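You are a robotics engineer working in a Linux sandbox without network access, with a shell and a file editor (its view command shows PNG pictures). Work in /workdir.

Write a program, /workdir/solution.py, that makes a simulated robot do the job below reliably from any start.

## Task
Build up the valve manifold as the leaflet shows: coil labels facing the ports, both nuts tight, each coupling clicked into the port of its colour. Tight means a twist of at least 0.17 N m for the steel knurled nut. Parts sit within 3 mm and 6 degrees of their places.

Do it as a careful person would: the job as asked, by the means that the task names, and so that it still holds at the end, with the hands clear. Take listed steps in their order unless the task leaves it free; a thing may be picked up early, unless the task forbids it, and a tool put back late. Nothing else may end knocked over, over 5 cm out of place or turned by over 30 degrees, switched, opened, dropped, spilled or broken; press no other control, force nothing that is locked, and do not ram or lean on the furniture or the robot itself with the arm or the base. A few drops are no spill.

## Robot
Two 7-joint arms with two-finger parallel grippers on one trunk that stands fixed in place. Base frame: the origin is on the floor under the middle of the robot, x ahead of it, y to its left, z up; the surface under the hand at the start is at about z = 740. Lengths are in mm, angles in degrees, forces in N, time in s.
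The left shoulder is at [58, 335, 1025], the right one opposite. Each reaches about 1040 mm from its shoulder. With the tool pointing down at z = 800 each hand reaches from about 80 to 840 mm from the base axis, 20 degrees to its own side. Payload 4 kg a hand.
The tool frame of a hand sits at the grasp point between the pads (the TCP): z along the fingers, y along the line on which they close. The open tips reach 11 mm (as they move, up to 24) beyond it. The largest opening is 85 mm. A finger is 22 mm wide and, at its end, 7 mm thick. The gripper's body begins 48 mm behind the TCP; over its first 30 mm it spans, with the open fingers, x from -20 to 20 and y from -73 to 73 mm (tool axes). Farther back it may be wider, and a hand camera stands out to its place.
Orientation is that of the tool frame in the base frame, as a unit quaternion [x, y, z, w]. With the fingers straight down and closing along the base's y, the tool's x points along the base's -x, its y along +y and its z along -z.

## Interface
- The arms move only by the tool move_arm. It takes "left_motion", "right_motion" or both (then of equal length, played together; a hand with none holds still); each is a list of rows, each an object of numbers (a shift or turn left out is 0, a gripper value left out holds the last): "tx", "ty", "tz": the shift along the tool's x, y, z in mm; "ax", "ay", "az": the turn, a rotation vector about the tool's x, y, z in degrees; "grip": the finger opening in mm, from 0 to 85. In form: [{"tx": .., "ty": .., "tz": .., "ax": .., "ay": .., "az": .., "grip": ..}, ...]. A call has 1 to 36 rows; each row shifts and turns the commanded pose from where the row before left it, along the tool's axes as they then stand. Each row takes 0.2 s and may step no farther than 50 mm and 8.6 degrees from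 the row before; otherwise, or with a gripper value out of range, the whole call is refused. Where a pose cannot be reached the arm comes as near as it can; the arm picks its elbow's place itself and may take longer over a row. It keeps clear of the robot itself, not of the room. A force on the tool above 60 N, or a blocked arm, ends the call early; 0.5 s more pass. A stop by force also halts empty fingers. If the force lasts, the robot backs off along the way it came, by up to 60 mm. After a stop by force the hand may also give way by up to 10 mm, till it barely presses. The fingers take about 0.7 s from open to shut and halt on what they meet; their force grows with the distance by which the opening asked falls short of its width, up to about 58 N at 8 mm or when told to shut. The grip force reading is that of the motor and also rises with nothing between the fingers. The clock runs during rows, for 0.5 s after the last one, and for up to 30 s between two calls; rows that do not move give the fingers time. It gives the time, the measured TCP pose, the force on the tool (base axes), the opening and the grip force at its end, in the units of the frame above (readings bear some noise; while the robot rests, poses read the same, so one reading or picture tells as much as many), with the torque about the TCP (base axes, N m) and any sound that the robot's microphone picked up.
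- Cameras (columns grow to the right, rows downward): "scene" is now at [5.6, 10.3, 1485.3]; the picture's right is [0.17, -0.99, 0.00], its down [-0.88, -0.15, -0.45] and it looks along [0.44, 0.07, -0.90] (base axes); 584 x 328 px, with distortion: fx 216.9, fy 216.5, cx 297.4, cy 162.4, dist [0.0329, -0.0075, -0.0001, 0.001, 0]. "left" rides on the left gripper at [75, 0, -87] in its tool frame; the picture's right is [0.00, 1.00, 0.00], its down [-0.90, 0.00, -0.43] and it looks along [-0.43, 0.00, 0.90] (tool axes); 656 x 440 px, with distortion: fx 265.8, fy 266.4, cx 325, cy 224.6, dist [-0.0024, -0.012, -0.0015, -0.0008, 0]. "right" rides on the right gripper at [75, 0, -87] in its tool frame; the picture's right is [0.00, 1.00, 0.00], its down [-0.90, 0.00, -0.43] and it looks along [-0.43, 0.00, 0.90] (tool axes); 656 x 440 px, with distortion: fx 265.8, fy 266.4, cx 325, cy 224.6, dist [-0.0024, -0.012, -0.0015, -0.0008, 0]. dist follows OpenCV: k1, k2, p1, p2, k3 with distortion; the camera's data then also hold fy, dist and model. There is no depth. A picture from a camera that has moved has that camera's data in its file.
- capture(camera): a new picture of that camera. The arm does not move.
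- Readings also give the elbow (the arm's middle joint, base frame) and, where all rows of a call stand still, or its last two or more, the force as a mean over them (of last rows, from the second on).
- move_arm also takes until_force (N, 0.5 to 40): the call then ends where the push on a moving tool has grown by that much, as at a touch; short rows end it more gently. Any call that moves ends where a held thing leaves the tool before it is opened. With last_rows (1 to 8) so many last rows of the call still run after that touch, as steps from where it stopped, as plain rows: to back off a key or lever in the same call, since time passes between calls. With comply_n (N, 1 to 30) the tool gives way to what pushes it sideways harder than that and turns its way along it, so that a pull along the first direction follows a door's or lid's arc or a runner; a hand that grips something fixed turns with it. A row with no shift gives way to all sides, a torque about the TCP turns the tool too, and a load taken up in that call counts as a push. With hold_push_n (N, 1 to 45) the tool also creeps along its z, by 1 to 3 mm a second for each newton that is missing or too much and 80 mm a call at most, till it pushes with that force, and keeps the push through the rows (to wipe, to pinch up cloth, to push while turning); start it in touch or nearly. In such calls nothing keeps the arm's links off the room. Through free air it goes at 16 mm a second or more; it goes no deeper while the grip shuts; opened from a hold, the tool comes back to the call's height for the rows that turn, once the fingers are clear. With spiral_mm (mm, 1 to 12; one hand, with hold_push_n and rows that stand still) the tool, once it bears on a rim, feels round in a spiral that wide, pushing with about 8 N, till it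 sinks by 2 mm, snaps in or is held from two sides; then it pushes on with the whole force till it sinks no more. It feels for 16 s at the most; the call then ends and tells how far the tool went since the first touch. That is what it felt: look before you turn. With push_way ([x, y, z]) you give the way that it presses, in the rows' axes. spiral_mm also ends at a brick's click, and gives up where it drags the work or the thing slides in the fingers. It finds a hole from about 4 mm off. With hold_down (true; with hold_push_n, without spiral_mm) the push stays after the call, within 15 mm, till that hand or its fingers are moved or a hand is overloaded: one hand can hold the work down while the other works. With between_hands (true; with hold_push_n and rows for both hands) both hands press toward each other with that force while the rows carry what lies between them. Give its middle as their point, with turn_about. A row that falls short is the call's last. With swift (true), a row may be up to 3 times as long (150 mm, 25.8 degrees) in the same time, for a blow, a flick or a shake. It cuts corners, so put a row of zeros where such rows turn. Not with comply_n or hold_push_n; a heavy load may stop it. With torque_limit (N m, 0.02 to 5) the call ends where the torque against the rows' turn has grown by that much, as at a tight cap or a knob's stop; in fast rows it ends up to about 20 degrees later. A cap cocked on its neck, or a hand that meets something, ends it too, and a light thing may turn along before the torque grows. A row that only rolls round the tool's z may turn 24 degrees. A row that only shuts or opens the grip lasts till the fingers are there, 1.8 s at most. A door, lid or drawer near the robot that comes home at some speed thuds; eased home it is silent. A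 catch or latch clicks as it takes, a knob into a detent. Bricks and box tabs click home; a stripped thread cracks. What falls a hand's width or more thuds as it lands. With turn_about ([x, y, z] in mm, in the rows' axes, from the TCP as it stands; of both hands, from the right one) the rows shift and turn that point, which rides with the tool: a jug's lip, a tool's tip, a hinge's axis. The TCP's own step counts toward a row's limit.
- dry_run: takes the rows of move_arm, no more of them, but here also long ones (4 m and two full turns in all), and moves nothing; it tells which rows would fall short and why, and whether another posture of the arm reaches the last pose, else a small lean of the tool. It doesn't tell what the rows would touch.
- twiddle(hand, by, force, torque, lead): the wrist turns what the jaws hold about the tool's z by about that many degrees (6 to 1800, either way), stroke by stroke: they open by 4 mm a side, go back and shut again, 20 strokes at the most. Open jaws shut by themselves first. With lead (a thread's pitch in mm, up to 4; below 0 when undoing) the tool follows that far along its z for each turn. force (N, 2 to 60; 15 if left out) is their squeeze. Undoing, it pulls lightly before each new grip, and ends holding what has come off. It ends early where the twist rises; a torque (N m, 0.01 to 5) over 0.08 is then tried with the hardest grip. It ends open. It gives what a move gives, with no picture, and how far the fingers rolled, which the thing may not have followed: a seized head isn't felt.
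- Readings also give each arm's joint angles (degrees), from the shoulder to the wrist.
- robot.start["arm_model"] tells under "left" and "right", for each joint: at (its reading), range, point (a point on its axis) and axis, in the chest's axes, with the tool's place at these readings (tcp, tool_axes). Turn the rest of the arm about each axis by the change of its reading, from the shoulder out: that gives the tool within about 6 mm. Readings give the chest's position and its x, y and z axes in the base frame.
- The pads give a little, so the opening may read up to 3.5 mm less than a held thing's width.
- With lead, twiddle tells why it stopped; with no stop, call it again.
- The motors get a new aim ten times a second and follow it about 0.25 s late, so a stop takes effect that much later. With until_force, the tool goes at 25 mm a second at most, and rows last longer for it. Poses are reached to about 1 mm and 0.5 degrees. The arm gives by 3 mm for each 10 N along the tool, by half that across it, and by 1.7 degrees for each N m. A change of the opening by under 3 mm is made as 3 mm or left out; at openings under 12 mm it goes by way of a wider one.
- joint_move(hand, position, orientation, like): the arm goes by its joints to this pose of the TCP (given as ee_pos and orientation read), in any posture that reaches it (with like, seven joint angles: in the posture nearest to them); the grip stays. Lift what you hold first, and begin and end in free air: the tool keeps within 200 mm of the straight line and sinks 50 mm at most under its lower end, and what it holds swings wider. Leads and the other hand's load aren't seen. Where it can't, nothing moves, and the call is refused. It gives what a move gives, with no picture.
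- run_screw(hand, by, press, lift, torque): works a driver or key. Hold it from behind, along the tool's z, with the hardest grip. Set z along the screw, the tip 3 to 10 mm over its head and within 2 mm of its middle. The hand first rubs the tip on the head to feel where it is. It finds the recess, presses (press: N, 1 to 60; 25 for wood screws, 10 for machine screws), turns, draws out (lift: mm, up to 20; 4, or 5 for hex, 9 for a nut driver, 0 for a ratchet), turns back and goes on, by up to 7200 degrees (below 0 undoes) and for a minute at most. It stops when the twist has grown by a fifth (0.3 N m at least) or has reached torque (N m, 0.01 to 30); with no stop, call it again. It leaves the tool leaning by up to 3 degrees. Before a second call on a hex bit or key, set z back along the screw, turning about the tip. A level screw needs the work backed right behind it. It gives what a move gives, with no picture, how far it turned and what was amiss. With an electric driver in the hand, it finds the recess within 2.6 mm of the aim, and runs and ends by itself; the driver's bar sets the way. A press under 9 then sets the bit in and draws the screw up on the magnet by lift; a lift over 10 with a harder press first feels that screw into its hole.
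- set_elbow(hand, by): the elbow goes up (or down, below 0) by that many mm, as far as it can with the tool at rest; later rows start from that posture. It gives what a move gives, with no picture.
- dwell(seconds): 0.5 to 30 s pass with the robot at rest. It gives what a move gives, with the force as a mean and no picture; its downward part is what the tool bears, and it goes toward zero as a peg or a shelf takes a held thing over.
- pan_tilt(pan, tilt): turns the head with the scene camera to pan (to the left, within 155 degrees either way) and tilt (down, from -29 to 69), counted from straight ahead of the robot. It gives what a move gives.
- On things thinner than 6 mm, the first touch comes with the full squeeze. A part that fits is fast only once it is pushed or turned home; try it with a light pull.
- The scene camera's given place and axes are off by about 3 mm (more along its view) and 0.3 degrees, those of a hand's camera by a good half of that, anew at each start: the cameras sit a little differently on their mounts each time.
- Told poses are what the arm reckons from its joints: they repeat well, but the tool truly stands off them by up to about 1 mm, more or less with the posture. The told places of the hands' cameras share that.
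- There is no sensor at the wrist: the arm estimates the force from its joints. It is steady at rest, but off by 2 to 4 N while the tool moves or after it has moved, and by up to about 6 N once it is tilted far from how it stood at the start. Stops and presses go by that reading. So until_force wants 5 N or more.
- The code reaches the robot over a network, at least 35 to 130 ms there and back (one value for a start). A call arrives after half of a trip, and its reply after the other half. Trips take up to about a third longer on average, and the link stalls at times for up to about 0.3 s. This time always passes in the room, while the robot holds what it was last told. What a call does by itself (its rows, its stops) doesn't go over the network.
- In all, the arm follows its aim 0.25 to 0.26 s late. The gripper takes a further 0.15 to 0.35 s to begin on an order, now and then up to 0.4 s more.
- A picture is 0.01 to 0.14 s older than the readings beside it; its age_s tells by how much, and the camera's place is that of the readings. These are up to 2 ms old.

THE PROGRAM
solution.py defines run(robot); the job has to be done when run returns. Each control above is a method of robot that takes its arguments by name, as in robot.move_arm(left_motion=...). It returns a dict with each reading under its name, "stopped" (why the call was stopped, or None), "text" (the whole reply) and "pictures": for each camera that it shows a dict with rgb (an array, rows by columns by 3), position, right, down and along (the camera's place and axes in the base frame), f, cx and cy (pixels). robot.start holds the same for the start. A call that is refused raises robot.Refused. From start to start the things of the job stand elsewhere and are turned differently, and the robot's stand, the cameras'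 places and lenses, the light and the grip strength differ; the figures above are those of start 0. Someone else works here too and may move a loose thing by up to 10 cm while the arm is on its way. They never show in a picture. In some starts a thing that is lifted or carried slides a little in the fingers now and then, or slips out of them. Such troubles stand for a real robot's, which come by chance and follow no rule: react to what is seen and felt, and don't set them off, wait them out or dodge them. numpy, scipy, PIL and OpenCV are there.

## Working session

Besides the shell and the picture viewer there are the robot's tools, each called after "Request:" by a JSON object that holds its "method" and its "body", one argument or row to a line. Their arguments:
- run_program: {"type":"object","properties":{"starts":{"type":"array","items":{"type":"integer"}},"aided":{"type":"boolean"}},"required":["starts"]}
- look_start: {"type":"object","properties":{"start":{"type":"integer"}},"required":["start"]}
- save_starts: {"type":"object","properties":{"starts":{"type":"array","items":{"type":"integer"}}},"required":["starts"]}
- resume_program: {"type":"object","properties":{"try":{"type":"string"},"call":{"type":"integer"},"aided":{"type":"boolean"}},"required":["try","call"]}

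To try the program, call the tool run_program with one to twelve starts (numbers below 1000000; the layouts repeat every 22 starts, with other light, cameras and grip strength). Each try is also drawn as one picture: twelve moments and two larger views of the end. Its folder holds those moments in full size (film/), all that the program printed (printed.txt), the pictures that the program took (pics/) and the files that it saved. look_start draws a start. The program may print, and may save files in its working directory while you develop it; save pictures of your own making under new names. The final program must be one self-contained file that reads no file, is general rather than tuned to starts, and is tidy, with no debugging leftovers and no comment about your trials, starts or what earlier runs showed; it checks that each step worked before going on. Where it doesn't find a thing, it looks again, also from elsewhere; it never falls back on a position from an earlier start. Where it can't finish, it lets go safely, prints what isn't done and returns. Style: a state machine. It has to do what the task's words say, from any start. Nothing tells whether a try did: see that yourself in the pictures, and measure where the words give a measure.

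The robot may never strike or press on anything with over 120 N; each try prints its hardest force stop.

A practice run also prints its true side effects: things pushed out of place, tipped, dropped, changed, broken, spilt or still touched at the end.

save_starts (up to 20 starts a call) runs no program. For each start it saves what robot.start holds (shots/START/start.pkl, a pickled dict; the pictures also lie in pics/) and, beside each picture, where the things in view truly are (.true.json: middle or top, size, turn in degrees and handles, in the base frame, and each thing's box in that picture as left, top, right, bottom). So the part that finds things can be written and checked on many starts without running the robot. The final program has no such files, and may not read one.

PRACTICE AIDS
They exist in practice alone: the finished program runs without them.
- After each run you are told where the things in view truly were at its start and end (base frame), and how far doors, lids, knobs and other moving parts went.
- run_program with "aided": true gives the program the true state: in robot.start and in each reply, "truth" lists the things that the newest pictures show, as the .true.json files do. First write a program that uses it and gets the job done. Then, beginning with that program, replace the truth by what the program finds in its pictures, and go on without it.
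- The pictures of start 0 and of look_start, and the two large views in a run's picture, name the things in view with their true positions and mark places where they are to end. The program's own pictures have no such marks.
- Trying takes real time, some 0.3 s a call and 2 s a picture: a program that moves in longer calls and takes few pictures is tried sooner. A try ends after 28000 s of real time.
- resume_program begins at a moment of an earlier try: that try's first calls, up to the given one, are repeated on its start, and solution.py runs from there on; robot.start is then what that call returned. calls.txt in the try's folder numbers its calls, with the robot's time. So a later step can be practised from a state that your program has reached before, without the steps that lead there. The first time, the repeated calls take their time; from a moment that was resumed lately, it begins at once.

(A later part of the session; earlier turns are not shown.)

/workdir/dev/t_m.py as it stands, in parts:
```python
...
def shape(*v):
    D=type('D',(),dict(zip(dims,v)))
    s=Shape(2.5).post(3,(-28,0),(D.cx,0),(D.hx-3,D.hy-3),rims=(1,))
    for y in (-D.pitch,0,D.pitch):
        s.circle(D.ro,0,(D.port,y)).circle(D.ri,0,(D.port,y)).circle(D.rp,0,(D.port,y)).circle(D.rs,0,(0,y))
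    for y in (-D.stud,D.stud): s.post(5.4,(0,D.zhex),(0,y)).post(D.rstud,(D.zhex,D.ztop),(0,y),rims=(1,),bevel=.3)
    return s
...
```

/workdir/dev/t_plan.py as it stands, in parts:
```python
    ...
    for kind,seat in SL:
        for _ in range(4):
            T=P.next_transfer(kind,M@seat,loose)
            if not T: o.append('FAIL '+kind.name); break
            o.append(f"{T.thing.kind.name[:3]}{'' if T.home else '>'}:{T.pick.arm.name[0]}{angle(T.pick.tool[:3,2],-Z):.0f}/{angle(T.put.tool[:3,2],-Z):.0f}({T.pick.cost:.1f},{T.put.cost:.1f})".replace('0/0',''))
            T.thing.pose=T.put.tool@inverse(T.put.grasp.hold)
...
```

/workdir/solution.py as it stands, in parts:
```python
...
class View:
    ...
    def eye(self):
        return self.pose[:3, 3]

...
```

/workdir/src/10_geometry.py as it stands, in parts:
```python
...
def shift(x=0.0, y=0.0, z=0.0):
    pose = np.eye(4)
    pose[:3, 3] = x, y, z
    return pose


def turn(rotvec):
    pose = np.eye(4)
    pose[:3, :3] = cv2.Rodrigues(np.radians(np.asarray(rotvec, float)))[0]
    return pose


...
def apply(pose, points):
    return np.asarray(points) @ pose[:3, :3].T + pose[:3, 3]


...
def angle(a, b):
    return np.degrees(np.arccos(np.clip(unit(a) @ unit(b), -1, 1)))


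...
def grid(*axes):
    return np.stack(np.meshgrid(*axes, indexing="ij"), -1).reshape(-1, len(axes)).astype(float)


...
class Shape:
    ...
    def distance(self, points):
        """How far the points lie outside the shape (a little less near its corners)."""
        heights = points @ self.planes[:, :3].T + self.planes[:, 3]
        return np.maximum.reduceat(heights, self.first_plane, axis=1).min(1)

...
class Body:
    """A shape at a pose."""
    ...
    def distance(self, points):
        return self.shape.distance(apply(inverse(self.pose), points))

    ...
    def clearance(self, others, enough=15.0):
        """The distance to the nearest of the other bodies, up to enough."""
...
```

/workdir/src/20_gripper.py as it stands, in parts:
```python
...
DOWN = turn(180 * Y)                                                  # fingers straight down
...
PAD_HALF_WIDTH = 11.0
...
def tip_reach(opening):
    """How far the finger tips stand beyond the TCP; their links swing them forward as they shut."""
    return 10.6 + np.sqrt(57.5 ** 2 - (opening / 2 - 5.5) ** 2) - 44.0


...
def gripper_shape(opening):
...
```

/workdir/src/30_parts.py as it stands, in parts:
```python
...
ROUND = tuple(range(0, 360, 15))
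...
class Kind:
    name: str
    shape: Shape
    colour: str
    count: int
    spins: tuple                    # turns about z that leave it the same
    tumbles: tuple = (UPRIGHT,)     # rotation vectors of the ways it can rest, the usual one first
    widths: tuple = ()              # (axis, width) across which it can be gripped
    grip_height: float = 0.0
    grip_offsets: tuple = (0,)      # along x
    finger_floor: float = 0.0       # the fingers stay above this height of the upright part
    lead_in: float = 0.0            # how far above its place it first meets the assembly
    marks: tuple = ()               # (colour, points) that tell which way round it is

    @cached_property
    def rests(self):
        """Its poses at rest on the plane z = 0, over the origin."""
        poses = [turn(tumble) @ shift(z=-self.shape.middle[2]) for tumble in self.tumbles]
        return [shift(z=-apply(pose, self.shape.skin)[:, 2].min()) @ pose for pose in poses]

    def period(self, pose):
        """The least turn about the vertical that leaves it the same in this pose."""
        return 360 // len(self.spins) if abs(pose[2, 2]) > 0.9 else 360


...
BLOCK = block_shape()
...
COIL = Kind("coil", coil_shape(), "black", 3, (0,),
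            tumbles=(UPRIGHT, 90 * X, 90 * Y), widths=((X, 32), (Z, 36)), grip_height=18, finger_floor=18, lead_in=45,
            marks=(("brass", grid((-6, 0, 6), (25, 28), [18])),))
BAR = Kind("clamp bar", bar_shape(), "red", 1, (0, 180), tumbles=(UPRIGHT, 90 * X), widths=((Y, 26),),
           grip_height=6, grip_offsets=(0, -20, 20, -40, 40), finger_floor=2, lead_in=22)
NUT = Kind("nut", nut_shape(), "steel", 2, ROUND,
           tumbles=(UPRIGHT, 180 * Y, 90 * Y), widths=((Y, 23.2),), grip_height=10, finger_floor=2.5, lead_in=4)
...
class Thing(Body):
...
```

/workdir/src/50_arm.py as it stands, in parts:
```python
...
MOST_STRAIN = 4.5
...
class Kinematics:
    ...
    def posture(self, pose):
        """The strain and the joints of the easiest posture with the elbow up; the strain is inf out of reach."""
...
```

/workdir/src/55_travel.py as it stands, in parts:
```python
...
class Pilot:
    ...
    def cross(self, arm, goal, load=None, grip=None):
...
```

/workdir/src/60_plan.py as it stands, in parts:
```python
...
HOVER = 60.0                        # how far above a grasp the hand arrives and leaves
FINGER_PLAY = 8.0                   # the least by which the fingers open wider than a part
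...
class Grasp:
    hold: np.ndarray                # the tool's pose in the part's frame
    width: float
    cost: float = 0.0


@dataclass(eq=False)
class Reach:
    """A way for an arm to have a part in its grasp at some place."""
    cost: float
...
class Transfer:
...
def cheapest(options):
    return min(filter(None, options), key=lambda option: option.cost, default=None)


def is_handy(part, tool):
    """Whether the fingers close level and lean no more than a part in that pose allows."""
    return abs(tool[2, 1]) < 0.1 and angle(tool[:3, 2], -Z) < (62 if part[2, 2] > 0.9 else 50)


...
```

View /workdir/view/a.png

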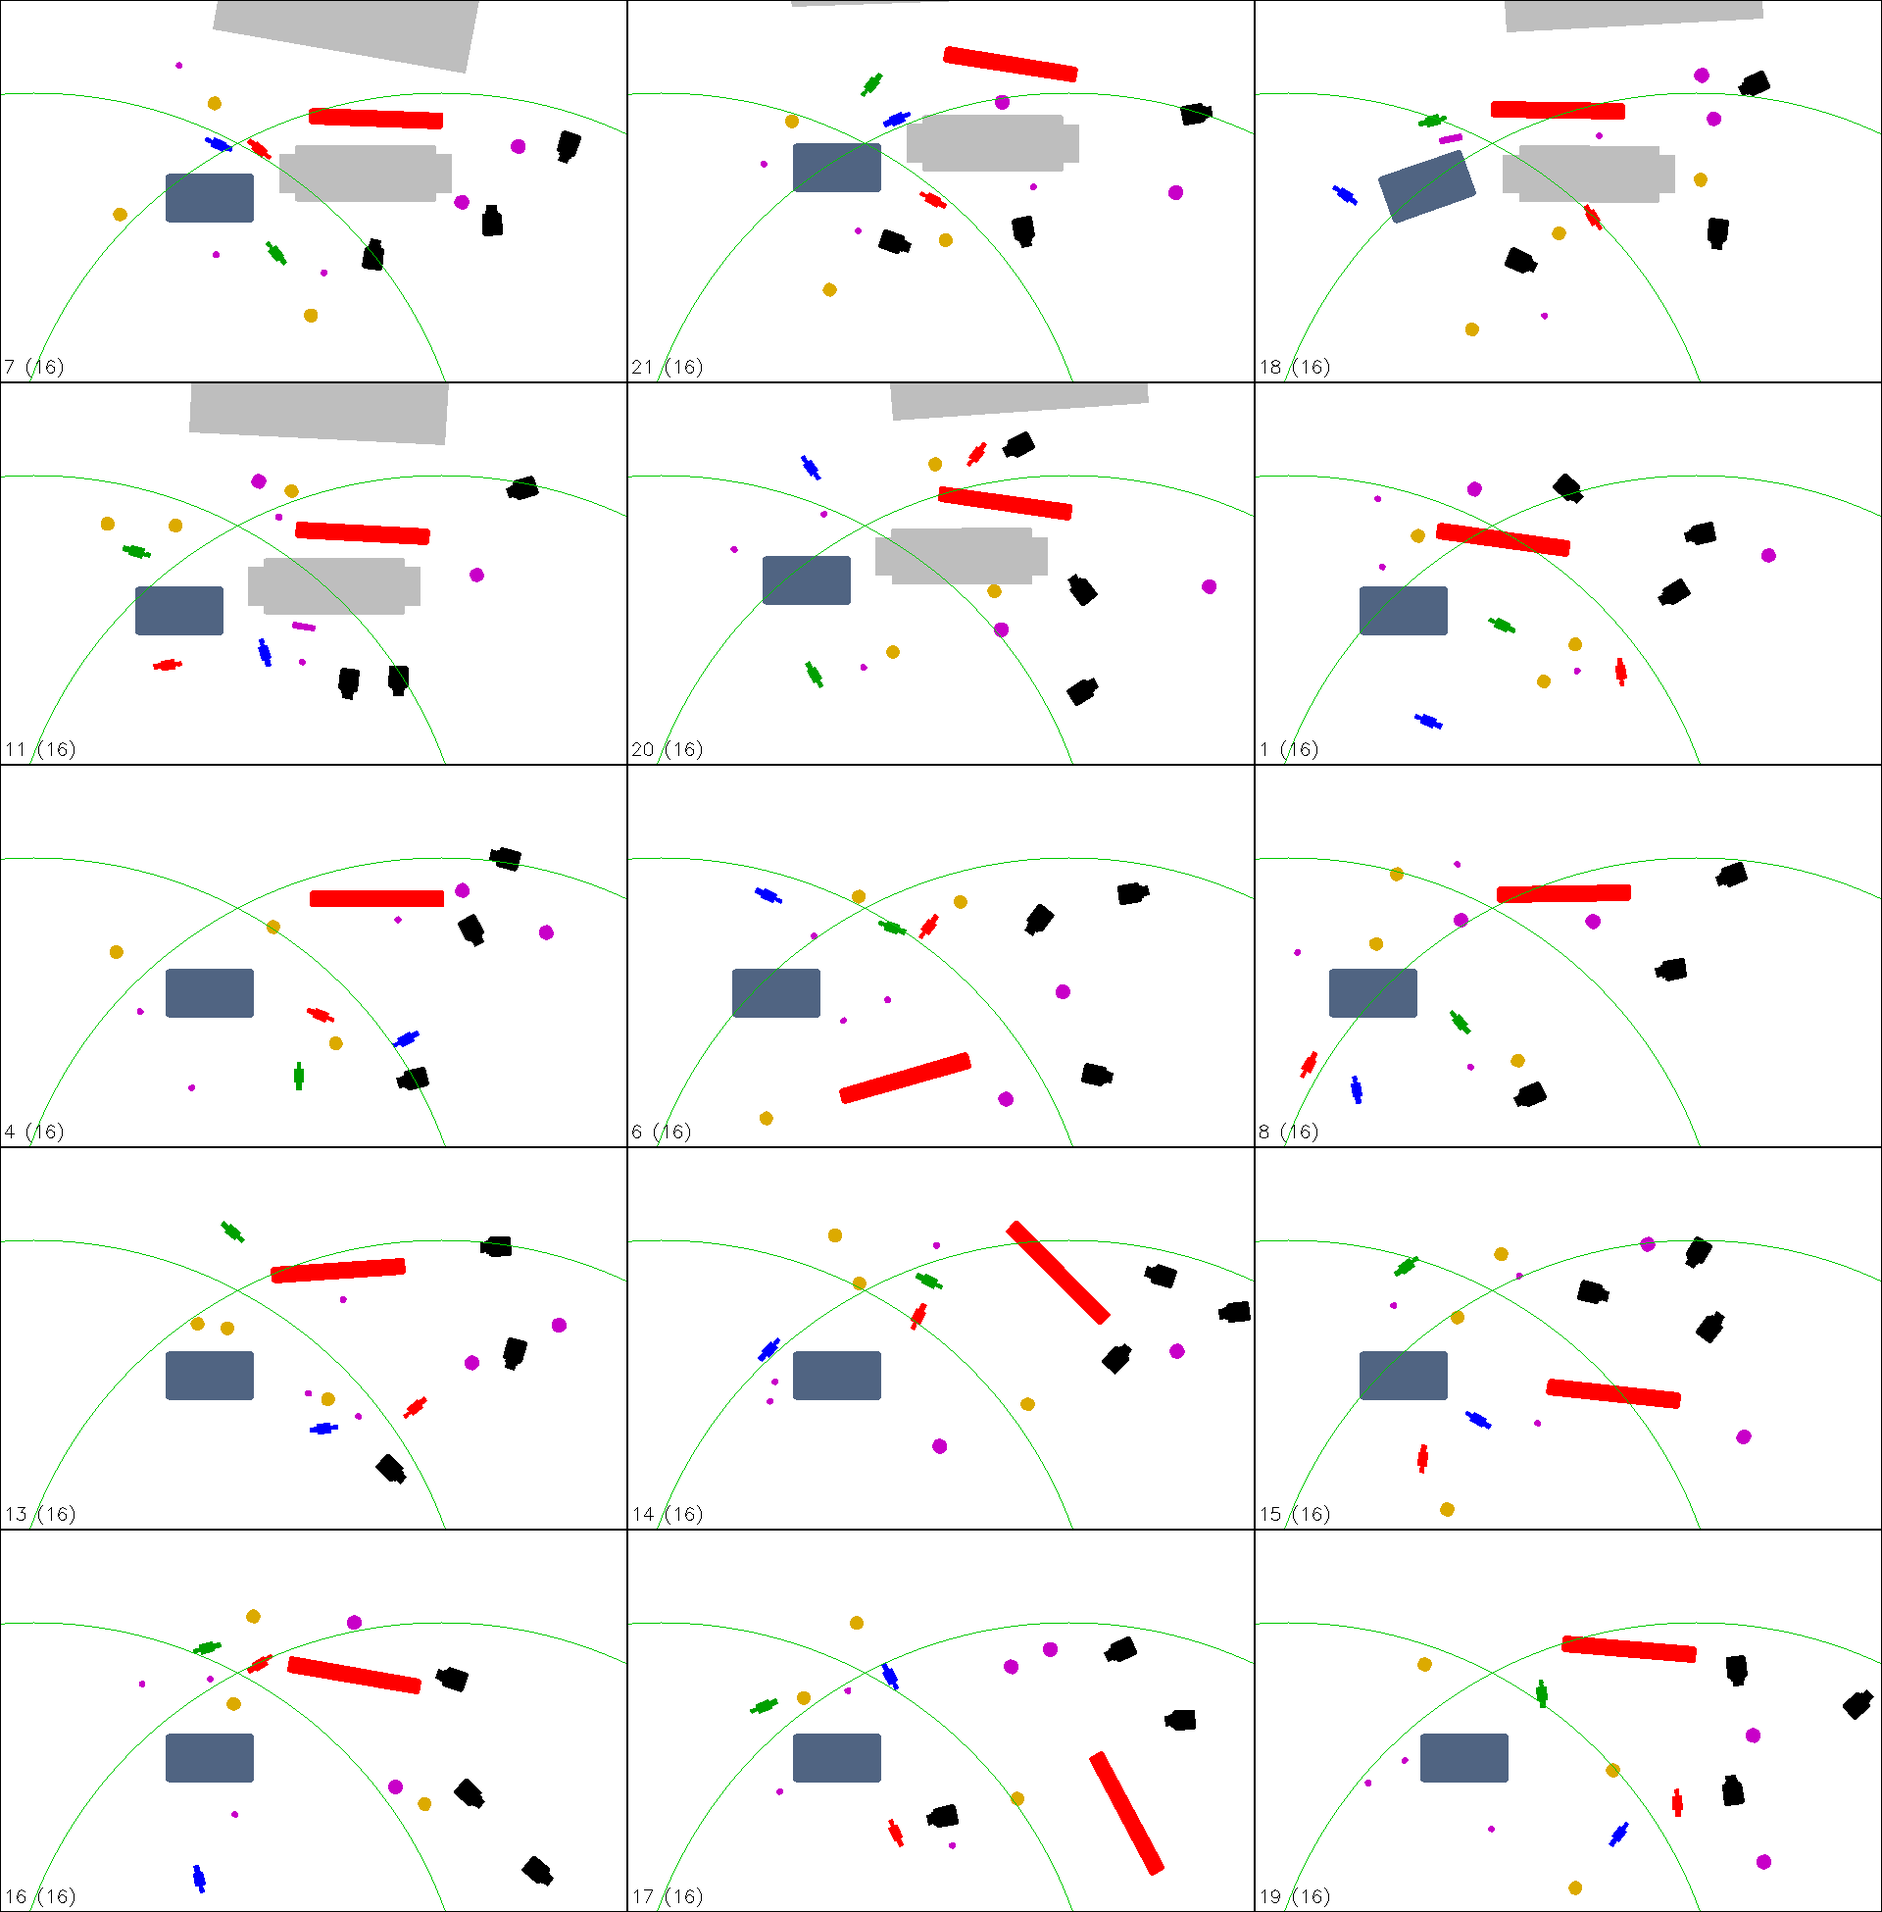

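```bash
cd /workdir && python3 - <<'E'
p='src/30_parts.py'; s=open(p).read()
s=s.replace("    finger_floor: float = 0.0 ","    skews: tuple = ()               # sideways leans of the hand with which it can still be fetched from afar\n    finger_floor: float = 0.0 ")
s=s.replace("grip_height=18, finger_floor=18, lead_in=45,\n            marks","grip_height=18, finger_floor=22, lead_in=45,\n            skews=(8, 15, 22), marks")
s=s.replace("grip_offsets=(0, -20, 20, -40, 40), finger_floor","grip_offsets=(0, -20, 20, -40, 40), skews=(6, 12), finger_floor")
open(p,'w').write(s)
p='src/60_plan.py'; s=open(p).read()
s=s.replace("    cost: float = 0.0\n\n\n@dataclass(eq=False)\nclass Reach","    cost: float = 0.0\n    skewed: bool = False            # the pads meet the part at a slant, so it may tip in them\n\n\n@dataclass(eq=False)\nclass Reach")
a=s.index('def is_handy'); 
s=s[:a]+'''def is_handy(grasp, pose):
    """Whether a part in this pose is gripped level, by a hand that leans no more than the pose allows."""
    axes = (pose @ grasp.hold)[2]
    if grasp.skewed:
        return pose[2, 2] > 0.9
    return abs(axes[1]) < 0.1 and -axes[2] > np.cos(np.radians(62 if pose[2, 2] > 0.9 else 50))


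def suits(grasp, kind, pose):
    return any(is_handy(grasp, pose @ turn(spin * Z)) for spin in kind.spins)


def grasp_from_above(tip_height, width):
    return Grasp(shift(z=tip_height + tip_reach(width)) @ DOWN, width)


@lru_cache(maxsize=None)
def grasps(kind):
    """All ways to hold a part, each as deep as the surfaces that it will rest on allow."""
    found = []
    floors = [(np.eye(4), kind.finger_floor)] + [(rest, 1.0) for rest in kind.rests]
    for (rank, (axis, width)), offset, side, pitch in product(enumerate(kind.widths), kind.grip_offsets, (1, -1), ROUND):
        approach = apply(turn(pitch * axis), X if axis[2] else -Z)
        tips = shift(offset, 0, width / 2 if axis[2] else kind.grip_height)
        tips[:3, :3] = np.c_[np.cross(side * axis, approach), side * axis, approach]
        depths = [(at[2, 3] - floor - PAD_HALF_WIDTH * abs(at[2, 0])) / -at[2, 2]
                  for rest, floor in floors if is_handy(Grasp(tips, width), rest) for at in [rest @ tips]]
        hold = tips @ shift(z=min(depths + [10]) - tip_reach(width))
        twins = np.array([turn(spin * Z) @ hold for spin in kind.spins])
        if depths and not any(np.abs(twins - other.hold).max((1, 2)).min() < 0.01 for other in found):
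            found.append(Grasp(hold, width, 2 * rank + (offset / 25) ** 2))
            if rank == pitch == 0:
                found += [skewed_grasp(kind, found[-1], sign * skew) for skew in kind.skews for sign in (-1, 1)]
    return found


def skewed_grasp(kind, grasp, skew):
    """A grasp from above, with the hand leaning along the line on which the fingers close."""
    slant, top = np.sin(np.radians(abs(skew))), 2 * kind.shape.extent[2]
    height = max(top / 2, 1 + slant * ((grasp.width + FINGER_PLAY) / 2 + 7))
    width = grasp.width * np.sqrt(1 - slant ** 2) + 2 * slant * (top - height)
    hold = shift(z=height - grasp.hold[2, 3]) @ grasp.hold @ turn(skew * X) @ shift(z=-tip_reach(width))
    return Grasp(hold, width, grasp.cost + 2 + abs(skew) / 8, True)


def fitting_grasps(kind):
    """The grasps in which a part can be fitted; a nut is turned in its grasp, so the hand has to be on its axis."""
    return [grasp for grasp in grasps(kind) if not grasp.skewed and (kind is not NUT or grasp.hold[2, 2] < -0.999)]


class Planner:
    """Finds how to bring a part to its place: at once, by way of a free spot, or after clearing a neighbour away."""

    DETOUR = 4.0                    # the cost of putting a part down on the way
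    AMPLE = 16.0                    # room for the hand beyond which more is no better

    def __init__(self, arms, bench):
        self.arms, self.bench = arms, bench

    def room(self, tool, width, obstacles):
        """How far the hand, a little open, stays from each obstacle, and its housing from the bench."""
        hand = Body(gripper_shape(round(width + FINGER_PLAY)), tool)
        housing = apply(tool, hand.shape.skin[hand.shape.skin[:, 2] < -60])[:, 2].min() - self.bench.height - 8
        return np.array([min(housing, self.AMPLE)] + [hand.clearance([body], self.AMPLE) for body in obstacles])

    def reach(self, arm, grasp, kind, pose, obstacles, like=None):
        """The arm's best way to this grasp of a part at the pose, or None; like is a posture to keep near."""
        options, best = [], None
        for spun in (pose @ turn(spin * Z) for spin in kind.spins):
            tool = spun @ grasp.hold
            strain, joints = arm.kinematics.posture(tool) if is_handy(grasp, spun) else (np.inf, None)
            if strain < MOST_STRAIN:
                strain = max(strain, arm.kinematics.posture(shift(z=HOVER) @ tool)[0])
            if strain < MOST_STRAIN:
                change = norm(joints - (arm.joints if like is None else like))
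                options.append((strain + change / 500 + (angle(tool[:3, 2], -Z) / 27) ** 2 + grasp.cost, tool, joints))
        for cost, tool, joints in sorted(options, key=lambda option: option[0]):
            if best and cost > best.cost - 0.1:
                break
            room = self.room(tool, grasp.width, obstacles)
            if room.min() > 1.5:
                opening = grasp.width + FINGER_PLAY + (0 if grasp.skewed else max(0, room.min() - 4))
                crowding = 8 * ((1 - room / self.AMPLE) ** 3).sum()
                best = cheapest([best, Reach(cost + crowding, arm, grasp, tool, joints, opening)])
        return best

    def reaches(self, choice, kind, pose, obstacles):
        """The arms' ways to each grasp of the choice, the best first."""
        found = (self.reach(arm, grasp, kind, pose, obstacles) for arm, grasp in product(self.arms, choice))
        return sorted(filter(None, found), key=lambda reach: reach.cost)

    def picks(self, thing):
        return self.reaches(grasps(thing.kind), thing.kind, thing.pose, self.bench.obstacles(but=thing))

    def transfer(self, thing, pick, pose, home):
        put = self.reach(pick.arm, pick.grasp, thing.kind, pose, self.bench.obstacles(but=thing), pick.joints)
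        return put and Transfer(pick.cost + put.cost + self.DETOUR * (not home), thing, pick, put, home)

    def free_spots(self, obstacles, count=5):
        """Places on the bench with room round them, near both arms and off the way in to the ports."""
        spots = grid(np.arange(max(340, self.bench.area[0][0] + 60), 640, 15), np.arange(-450, 260, 15), [self.bench.height])
        room = np.min([body.distance(spots + 3 * Z) - 60 * (body.shape is BLOCK) for body in obstacles], 0)
        far = np.max([norm((spots - arm.kinematics.shoulder)[:, :2], axis=1) for arm in self.arms], 0)
        merit = np.minimum(room, 90) - np.clip(0.3 * (far - 560), 0, 45)
        for _ in range(count):
            spot = spots[merit.argmax()]
            merit[norm(spots - spot, axis=1) < 70] = -np.inf
            yield spot

    def stopovers(self, thing, picks, rest):
        """Ways to put a thing down on a free spot, each with the pose in which it will rest."""
        kind, obstacles = thing.kind, self.bench.obstacles(but=thing)
        picks = [pick for pick in picks if suits(pick.grasp, kind, rest)][:3]
        for spot, spin in product(self.free_spots(obstacles), range(0, kind.period(rest), 30)):
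            pose = shift(*spot) @ turn(spin * Z) @ rest
            if picks and Thing(kind, pose).clearance(obstacles, 20) >= 20:
                leg = cheapest(self.transfer(thing, pick, pose, False) for pick in picks)
                if leg:
                    yield leg, pose

    def relay(self, thing, picks, puts):
        """The best first leg of a way by a free spot; failing that, one that leaves the thing more upright."""
        kind, obstacles, best = thing.kind, self.bench.obstacles(but=thing), None
        for rank, rest in enumerate(kind.rests):
            endings = [put for put in puts if suits(put.grasp, kind, rest)][:3]
            for leg, pose in self.stopovers(thing, picks, rest):
                leg.cost += rank * self.DETOUR
                if not best or leg.cost + puts[0].cost < best.cost:
                    onward = [pick.cost + put.cost for put in endings
                              for pick in [self.reach(put.arm, put.grasp, kind, pose, obstacles, put.joints)] if pick]
                    if onward or pose[2, 2] > thing.pose[2, 2] + 0.5:
                        leg.cost += min(onward, default=50)
                        best = cheapest([best, leg])
        return best

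    def set_aside(self, thing):
        """A way to put a thing on a free spot, resting as it does now."""
        rest = min(thing.kind.rests, key=lambda rest: norm(rest[2, :3] - thing.pose[2, :3]))
        return cheapest(leg for leg, _ in self.stopovers(thing, self.picks(thing), rest))

    def hemmed_in(self, part, loose):
        """The loose things that will be hard to get at once this part is on the manifold."""
        fixed = [body for body in self.bench.obstacles() if body not in loose]
        for thing in loose:
            if thing.clearance([part], 90) < 90:
                now, then = (min((reach.cost for reach in self.reaches(grasps(thing.kind), thing.kind, thing.pose, bodies)),
                                 default=np.inf) for bodies in (fixed, fixed + [part]))
                if then > max(now + 1.5, self.DETOUR):
                    yield thing

    def next_transfer(self, kind, place, loose):
        """What to move next so that a part of this kind gets to the place, or None."""
        picks = {thing: self.picks(thing) for thing in loose if thing.kind is kind}
        puts = self.reaches(fitting_grasps(kind), kind, place, [body for body in self.bench.obstacles() if body not in picks])
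        best = cheapest(self.transfer(thing, pick, place, True) for thing in picks for pick in picks[thing]
                        if any((put.arm, put.grasp) == (pick.arm, pick.grasp) for put in puts))
        if puts and (not best or best.cost > puts[0].cost + self.DETOUR + 1):
            best = cheapest([best] + [self.relay(thing, picks[thing], puts) for thing in picks])
        if not best:
            centres = [*picks, Thing(kind, place)]
            first = sorted((thing for thing in loose if thing not in picks and thing.clearance(centres, 70) < 70),
                           key=lambda thing: thing.clearance(centres, 70))
        else:
            first = self.hemmed_in(Thing(kind, place), [thing for thing in loose if thing is not best.thing]) if best.home else ()
        return next(filter(None, map(self.set_aside, first)), best)


'''
s=s.replace("        fixed = [body for body in self.bench.obstacles() if body not in loose]\n        for thing in loose:\n            if thing.clearance","        fixed = [body for body in self.bench.obstacles() if body not in loose]\n        for thing in loose:\n            if thing is not taken and thing.clearance").replace("def hemmed_in(self, part, loose):","def hemmed_in(self, part, loose, taken):").replace("self.hemmed_in(Thing(kind, place), [thing for thing in loose if thing is not best.thing])","self.hemmed_in(Thing(kind, place), loose, best.thing)")
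open(p,'w').write(s)
E
sed -i "s/{'' if T.home else '>'}/{'' if T.home else '>'}{'S'*T.pick.grasp.skewed}/; s/range(4):/range(6):/" dev/t_plan.py
(timeout 500 python3 -u dev/t_plan.py "[0,2,3,5,7,9]" > /tmp/a.txt 2>&1 & timeout 500 python3 -u dev/t_plan.py "[10,11,12,18,20,21]" > /tmp/b.txt 2>&1; wait); cat /tmp/a.txt /tmp/b.txt | grep -v holder | sed -E 's/ (plu|cor|coi|nut):r\(0\.[0-9],[0-9.]+\)/ ./g'
```

```text
0 22 . . . . . . coi:r15/15(0.5,2.4) . coi:r15/15(0.5,4.6) cla:r15/15(1.2,4.7) . . gre:l30/60(1.7,6.8) red:l30/60(4.0,6.8) blu>:l(0.3,0.1) blu:r45/45(3.2,4.4)
2 20 . plu:l15/15(0.4,5.9) plu:r15/15(1.4,5.8) cor:r15/15(0.6,2.0) cor:r15/15(0.5,2.0) red>:r15/15(1.9,0.4) cor:l30/30(1.4,3.3) coi:r15/15(0.6,2.2) . coi:r15/15(0.5,4.5) blu>:l(10.1,0.1) cla:r(0.3,5.2) . nut:r(3.3,0.9) gre>:r(0.6,0.3) gre:l45/45(3.0,4.5) red:r45/45(3.4,4.6) blu:l45/45(3.4,4.6)
3 27 . . plu:l15/15(4.7,5.8) . cor:r15/15(0.4,2.0) cor:r(1.1,1.6) coi:r15/15(0.5,2.3) . coi:r15/15(0.5,4.3) cla:l30/30(4.1,5.2) . . gre:l45/45(3.4,4.7) red>:r15/0(4.1,2.2) red:r45/45(3.2,4.4) blu:l45/45(3.3,4.6)
5 18 . plu:l15/15(0.5,5.6) plu:l15/15(0.5,6.2) . . . coi:l15/15(0.5,2.2) . coi:r15/15(0.6,4.6) cla:r30/30(3.3,5.3) . nut>:r15/15(0.5,0.5) . gre:r45/45(3.4,4.6) red>:l15/0(2.5,2.1) red:l45/45(3.2,4.5) blu:l45/45(3.0,4.6)
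7 20 . . plu:l30/30(1.4,6.9) . cor:r15/15(2.2,2.0) cor>:l(0.1,0.1) cla>:r(3.1,0.8) . coi:r15/15(0.8,2.4) . coi:r15/15(0.6,5.5) cla:r(0.3,5.2) . . gre:l45/45(2.9,4.4) red>:r(0.6,0.3) red:l45/45(2.9,4.4) blu:l30/60(2.0,6.8)
9 23 . . plu:r15/15(0.5,5.7) . cor:l15/15(0.4,2.5) cor:r(3.9,1.7) blu>:r(2.2,2.1) coi:r15/15(0.5,2.3) . coi:r15/15(0.6,4.5) cla:l30/30(2.2,5.2) . nut>:r15/15(0.5,0.5) . gre:r45/45(4.4,4.9) red:l45/45(3.0,4.5) blu:r45/45(3.2,4.4)
10 29 plu:r15/15(0.6,5.6) plu:l15/15(0.5,5.7) plu:r15/15(0.6,5.7) . . . coi:r15/15(0.6,2.3) . coi:r15/15(0.6,4.6) cla:r(0.3,5.1) . . FAIL green coupling red>:r15/0(3.0,2.2) red:l45/45(3.2,4.5) blu:r45/45(3.1,4.7)
11 21 . plu:r15/15(0.6,5.6) plu:r45/45(3.6,8.2) cor:r15/15(0.6,1.9) cor:l15/15(0.4,1.9) cla>:r(2.0,0.1) cor:l15/15(0.5,2.6) coi:r15/15(0.5,2.4) . coi:r15/15(0.7,4.5) cla:r(0.3,5.2) . nut>:r15/15(0.6,0.5) . gre:l30/60(1.5,6.9) red:l30/60(1.5,6.8) blu:l30/60(2.2,6.8)
12 25 . plu:r15/15(0.6,5.6) plu:r15/15(0.5,5.7) . cor:r15/15(0.6,1.9) cor:l30/30(1.4,5.1) coi:r15/15(0.5,2.4) . coi:r15/15(0.7,4.5) cla:r(0.2,5.2) . . gre>:l3(3.4,2.3) gre:l45/45(2.9,4.4) red>:l15/15(0.6,0.6) red:l45/45(2.9,4.5) blu>:r30/30(1.5,1.4) blu:l45/45(3.2,4.5)
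18 24 . plu:r(2.7,5.3) plu>:l(0.4,0.2) plu:l45/45(2.9,8.0) . . . coi:l15/15(0.5,2.4) . coi:r15/15(0.6,6.6) cla:l45/45(4.5,6.9) . nut>:r15/15(0.6,0.5) . gre>:l15/15(0.5,0.5) gre:l45/45(3.2,4.6) red:r45/45(4.4,4.6) blu:l45/45(3.0,4.5)
20 22 . plu:r15/15(0.5,5.7) plu:l30/30(1.4,7.0) . cor:r15/15(0.5,2.0) cla>:r(2.2,0.2) cor:l45/45(4.1,4.4) coi:r15/15(0.6,2.4) . coi>:r45/45(5.2,3.1) coi:r15/15(0.6,4.5) cla:r(0.3,5.2) . . gre:l45/45(3.3,4.6) red:r45/45(5.8,4.6) blu>:r30/30(1.6,1.5) blu:l45/45(3.2,4.5)
21 20 . . plu>:l(0.1,0.1) . . . cor:r30/30(1.5,3.5) nut>:r(3.4,0.1) coi:r15/15(0.6,2.3) . coi:r15/15(0.7,4.7) cla>S:r12/12(6.1,3.9) cla:r(0.4,5.3) . . gre:l45/45(3.2,4.6) red:l30/60(4.9,6.7) blu>:l30/30(4.3,1.4) blu:l45/45(3.2,4.6)
```

```bash
cd /workdir && ls -la . src dev && wc -l src/*.py
```

```text
.:
total 84
drwxr-xr-x  9 agent agent  4096 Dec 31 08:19 .
drwxr-xr-x 22 root  root   4096 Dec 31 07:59 ..
drwxr-xr-x  2 agent agent  4096 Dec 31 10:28 dev
drwxr-xr-x  2 agent agent  4096 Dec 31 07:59 pics
drwxr-xr-x 24 agent agent  4096 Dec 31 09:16 runs
drwxr-xr-x 28 agent agent  4096 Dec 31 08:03 shots
-rw-r--r--  1 agent agent 38505 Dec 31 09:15 solution.py
drwxr-xr-x  2 agent agent  4096 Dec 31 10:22 src
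drwxr-xr-x  3 agent agent  4096 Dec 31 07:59 start0
drwxr-xr-x  2 agent agent  4096 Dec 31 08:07 view

dev:
total 20444
drwxr-xr-x 2 agent agent     4096 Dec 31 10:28 .
drwxr-xr-x 9 agent agent     4096 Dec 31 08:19 ..
-rw-r--r-- 1 agent agent     7969 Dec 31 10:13 cache.pkl
-rw-r--r-- 1 agent agent      158 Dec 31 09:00 calls.py
-rw-r--r-- 1 agent agent     6235 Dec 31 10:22 core.py
-rw-r--r-- 1 agent agent      297 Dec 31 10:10 det2.sh
-rw-r--r-- 1 agent agent     1517 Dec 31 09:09 fake.py
-rw-r--r-- 1 agent agent     3320 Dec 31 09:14 logger.py
-rw-r--r-- 1 agent agent      373 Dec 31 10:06 mk_cache.py
-rw-r--r-- 1 agent agent      556 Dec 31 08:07 mont.py
-rw-r--r-- 1 agent agent     4093 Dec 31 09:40 mounts.pkl
-rw-r--r-- 1 agent agent 20791231 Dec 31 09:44 padviews.pkl
-rw-r--r-- 1 agent agent      546 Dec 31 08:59 pm.py
-rwxr-xr-x 1 agent agent      283 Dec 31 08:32 short.sh
-rw-r--r-- 1 agent agent      835 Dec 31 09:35 t_c.py
-rw-r--r-- 1 agent agent     1250 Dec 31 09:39 t_cal.py
-rw-r--r-- 1 agent agent     1457 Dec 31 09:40 t_cal2.py
-rw-r--r-- 1 agent agent     1389 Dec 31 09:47 t_cal3.py
-rw-r--r-- 1 agent agent     1672 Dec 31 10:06 t_cp.py
-rw-r--r-- 1 agent agent      718 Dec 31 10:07 t_cp2.py
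-rw-r--r-- 1 agent agent     1209 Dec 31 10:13 t_det.py
-rw-r--r-- 1 agent agent      635 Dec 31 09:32 t_e.py
-rw-r--r-- 1 agent agent      722 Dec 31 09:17 t_k.py
-rw-r--r-- 1 agent agent     1953 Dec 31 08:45 t_l.py
-rw-r--r-- 1 agent agent     1981 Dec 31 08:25 t_m.py
-rw-r--r-- 1 agent agent     1263 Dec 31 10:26 t_map.py
-rw-r--r-- 1 agent agent     2138 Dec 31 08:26 t_p.py
-rw-r--r-- 1 agent agent     1651 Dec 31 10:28 t_plan.py
-rw-r--r-- 1 agent agent      413 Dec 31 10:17 t_v.py
-rw-r--r-- 1 agent agent     1998 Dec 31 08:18 u.py
-rw-r--r-- 1 agent agent     2285 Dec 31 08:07 x0.py
-rw-r--r-- 1 agent agent     1638 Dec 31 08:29 x1.py
-rw-r--r-- 1 agent agent      445 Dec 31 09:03 x2.py
-rw-r--r-- 1 agent agent      310 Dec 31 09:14 x3.py

src:
total 92
drwxr-xr-x 2 agent agent  4096 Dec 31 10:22 .
drwxr-xr-x 9 agent agent  4096 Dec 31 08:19 ..
-rw-r--r-- 1 agent agent   386 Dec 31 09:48 00_head.py
-rw-r--r-- 1 agent agent  8859 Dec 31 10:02 10_geometry.py
-rw-r--r-- 1 agent agent  2421 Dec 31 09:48 20_gripper.py
-rw-r--r-- 1 agent agent  5567 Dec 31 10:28 30_parts.py
-rw-r--r-- 1 agent agent 10348 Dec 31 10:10 40_vision.py
-rw-r--r-- 1 agent agent  9058 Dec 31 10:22 45_bench.py
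-rw-r--r-- 1 agent agent  9634 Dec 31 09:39 50_arm.py
-rw-r--r-- 1 agent agent  5918 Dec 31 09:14 55_travel.py
-rw-r--r-- 1 agent agent 10895 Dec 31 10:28 60_plan.py
   12 src/00_head.py
  205 src/10_geometry.py
   53 src/20_gripper.py
  113 src/30_parts.py
  195 src/40_vision.py
  158 src/45_bench.py
  208 src/50_arm.py
  117 src/55_travel.py
  205 src/60_plan.py
 1266 total
```

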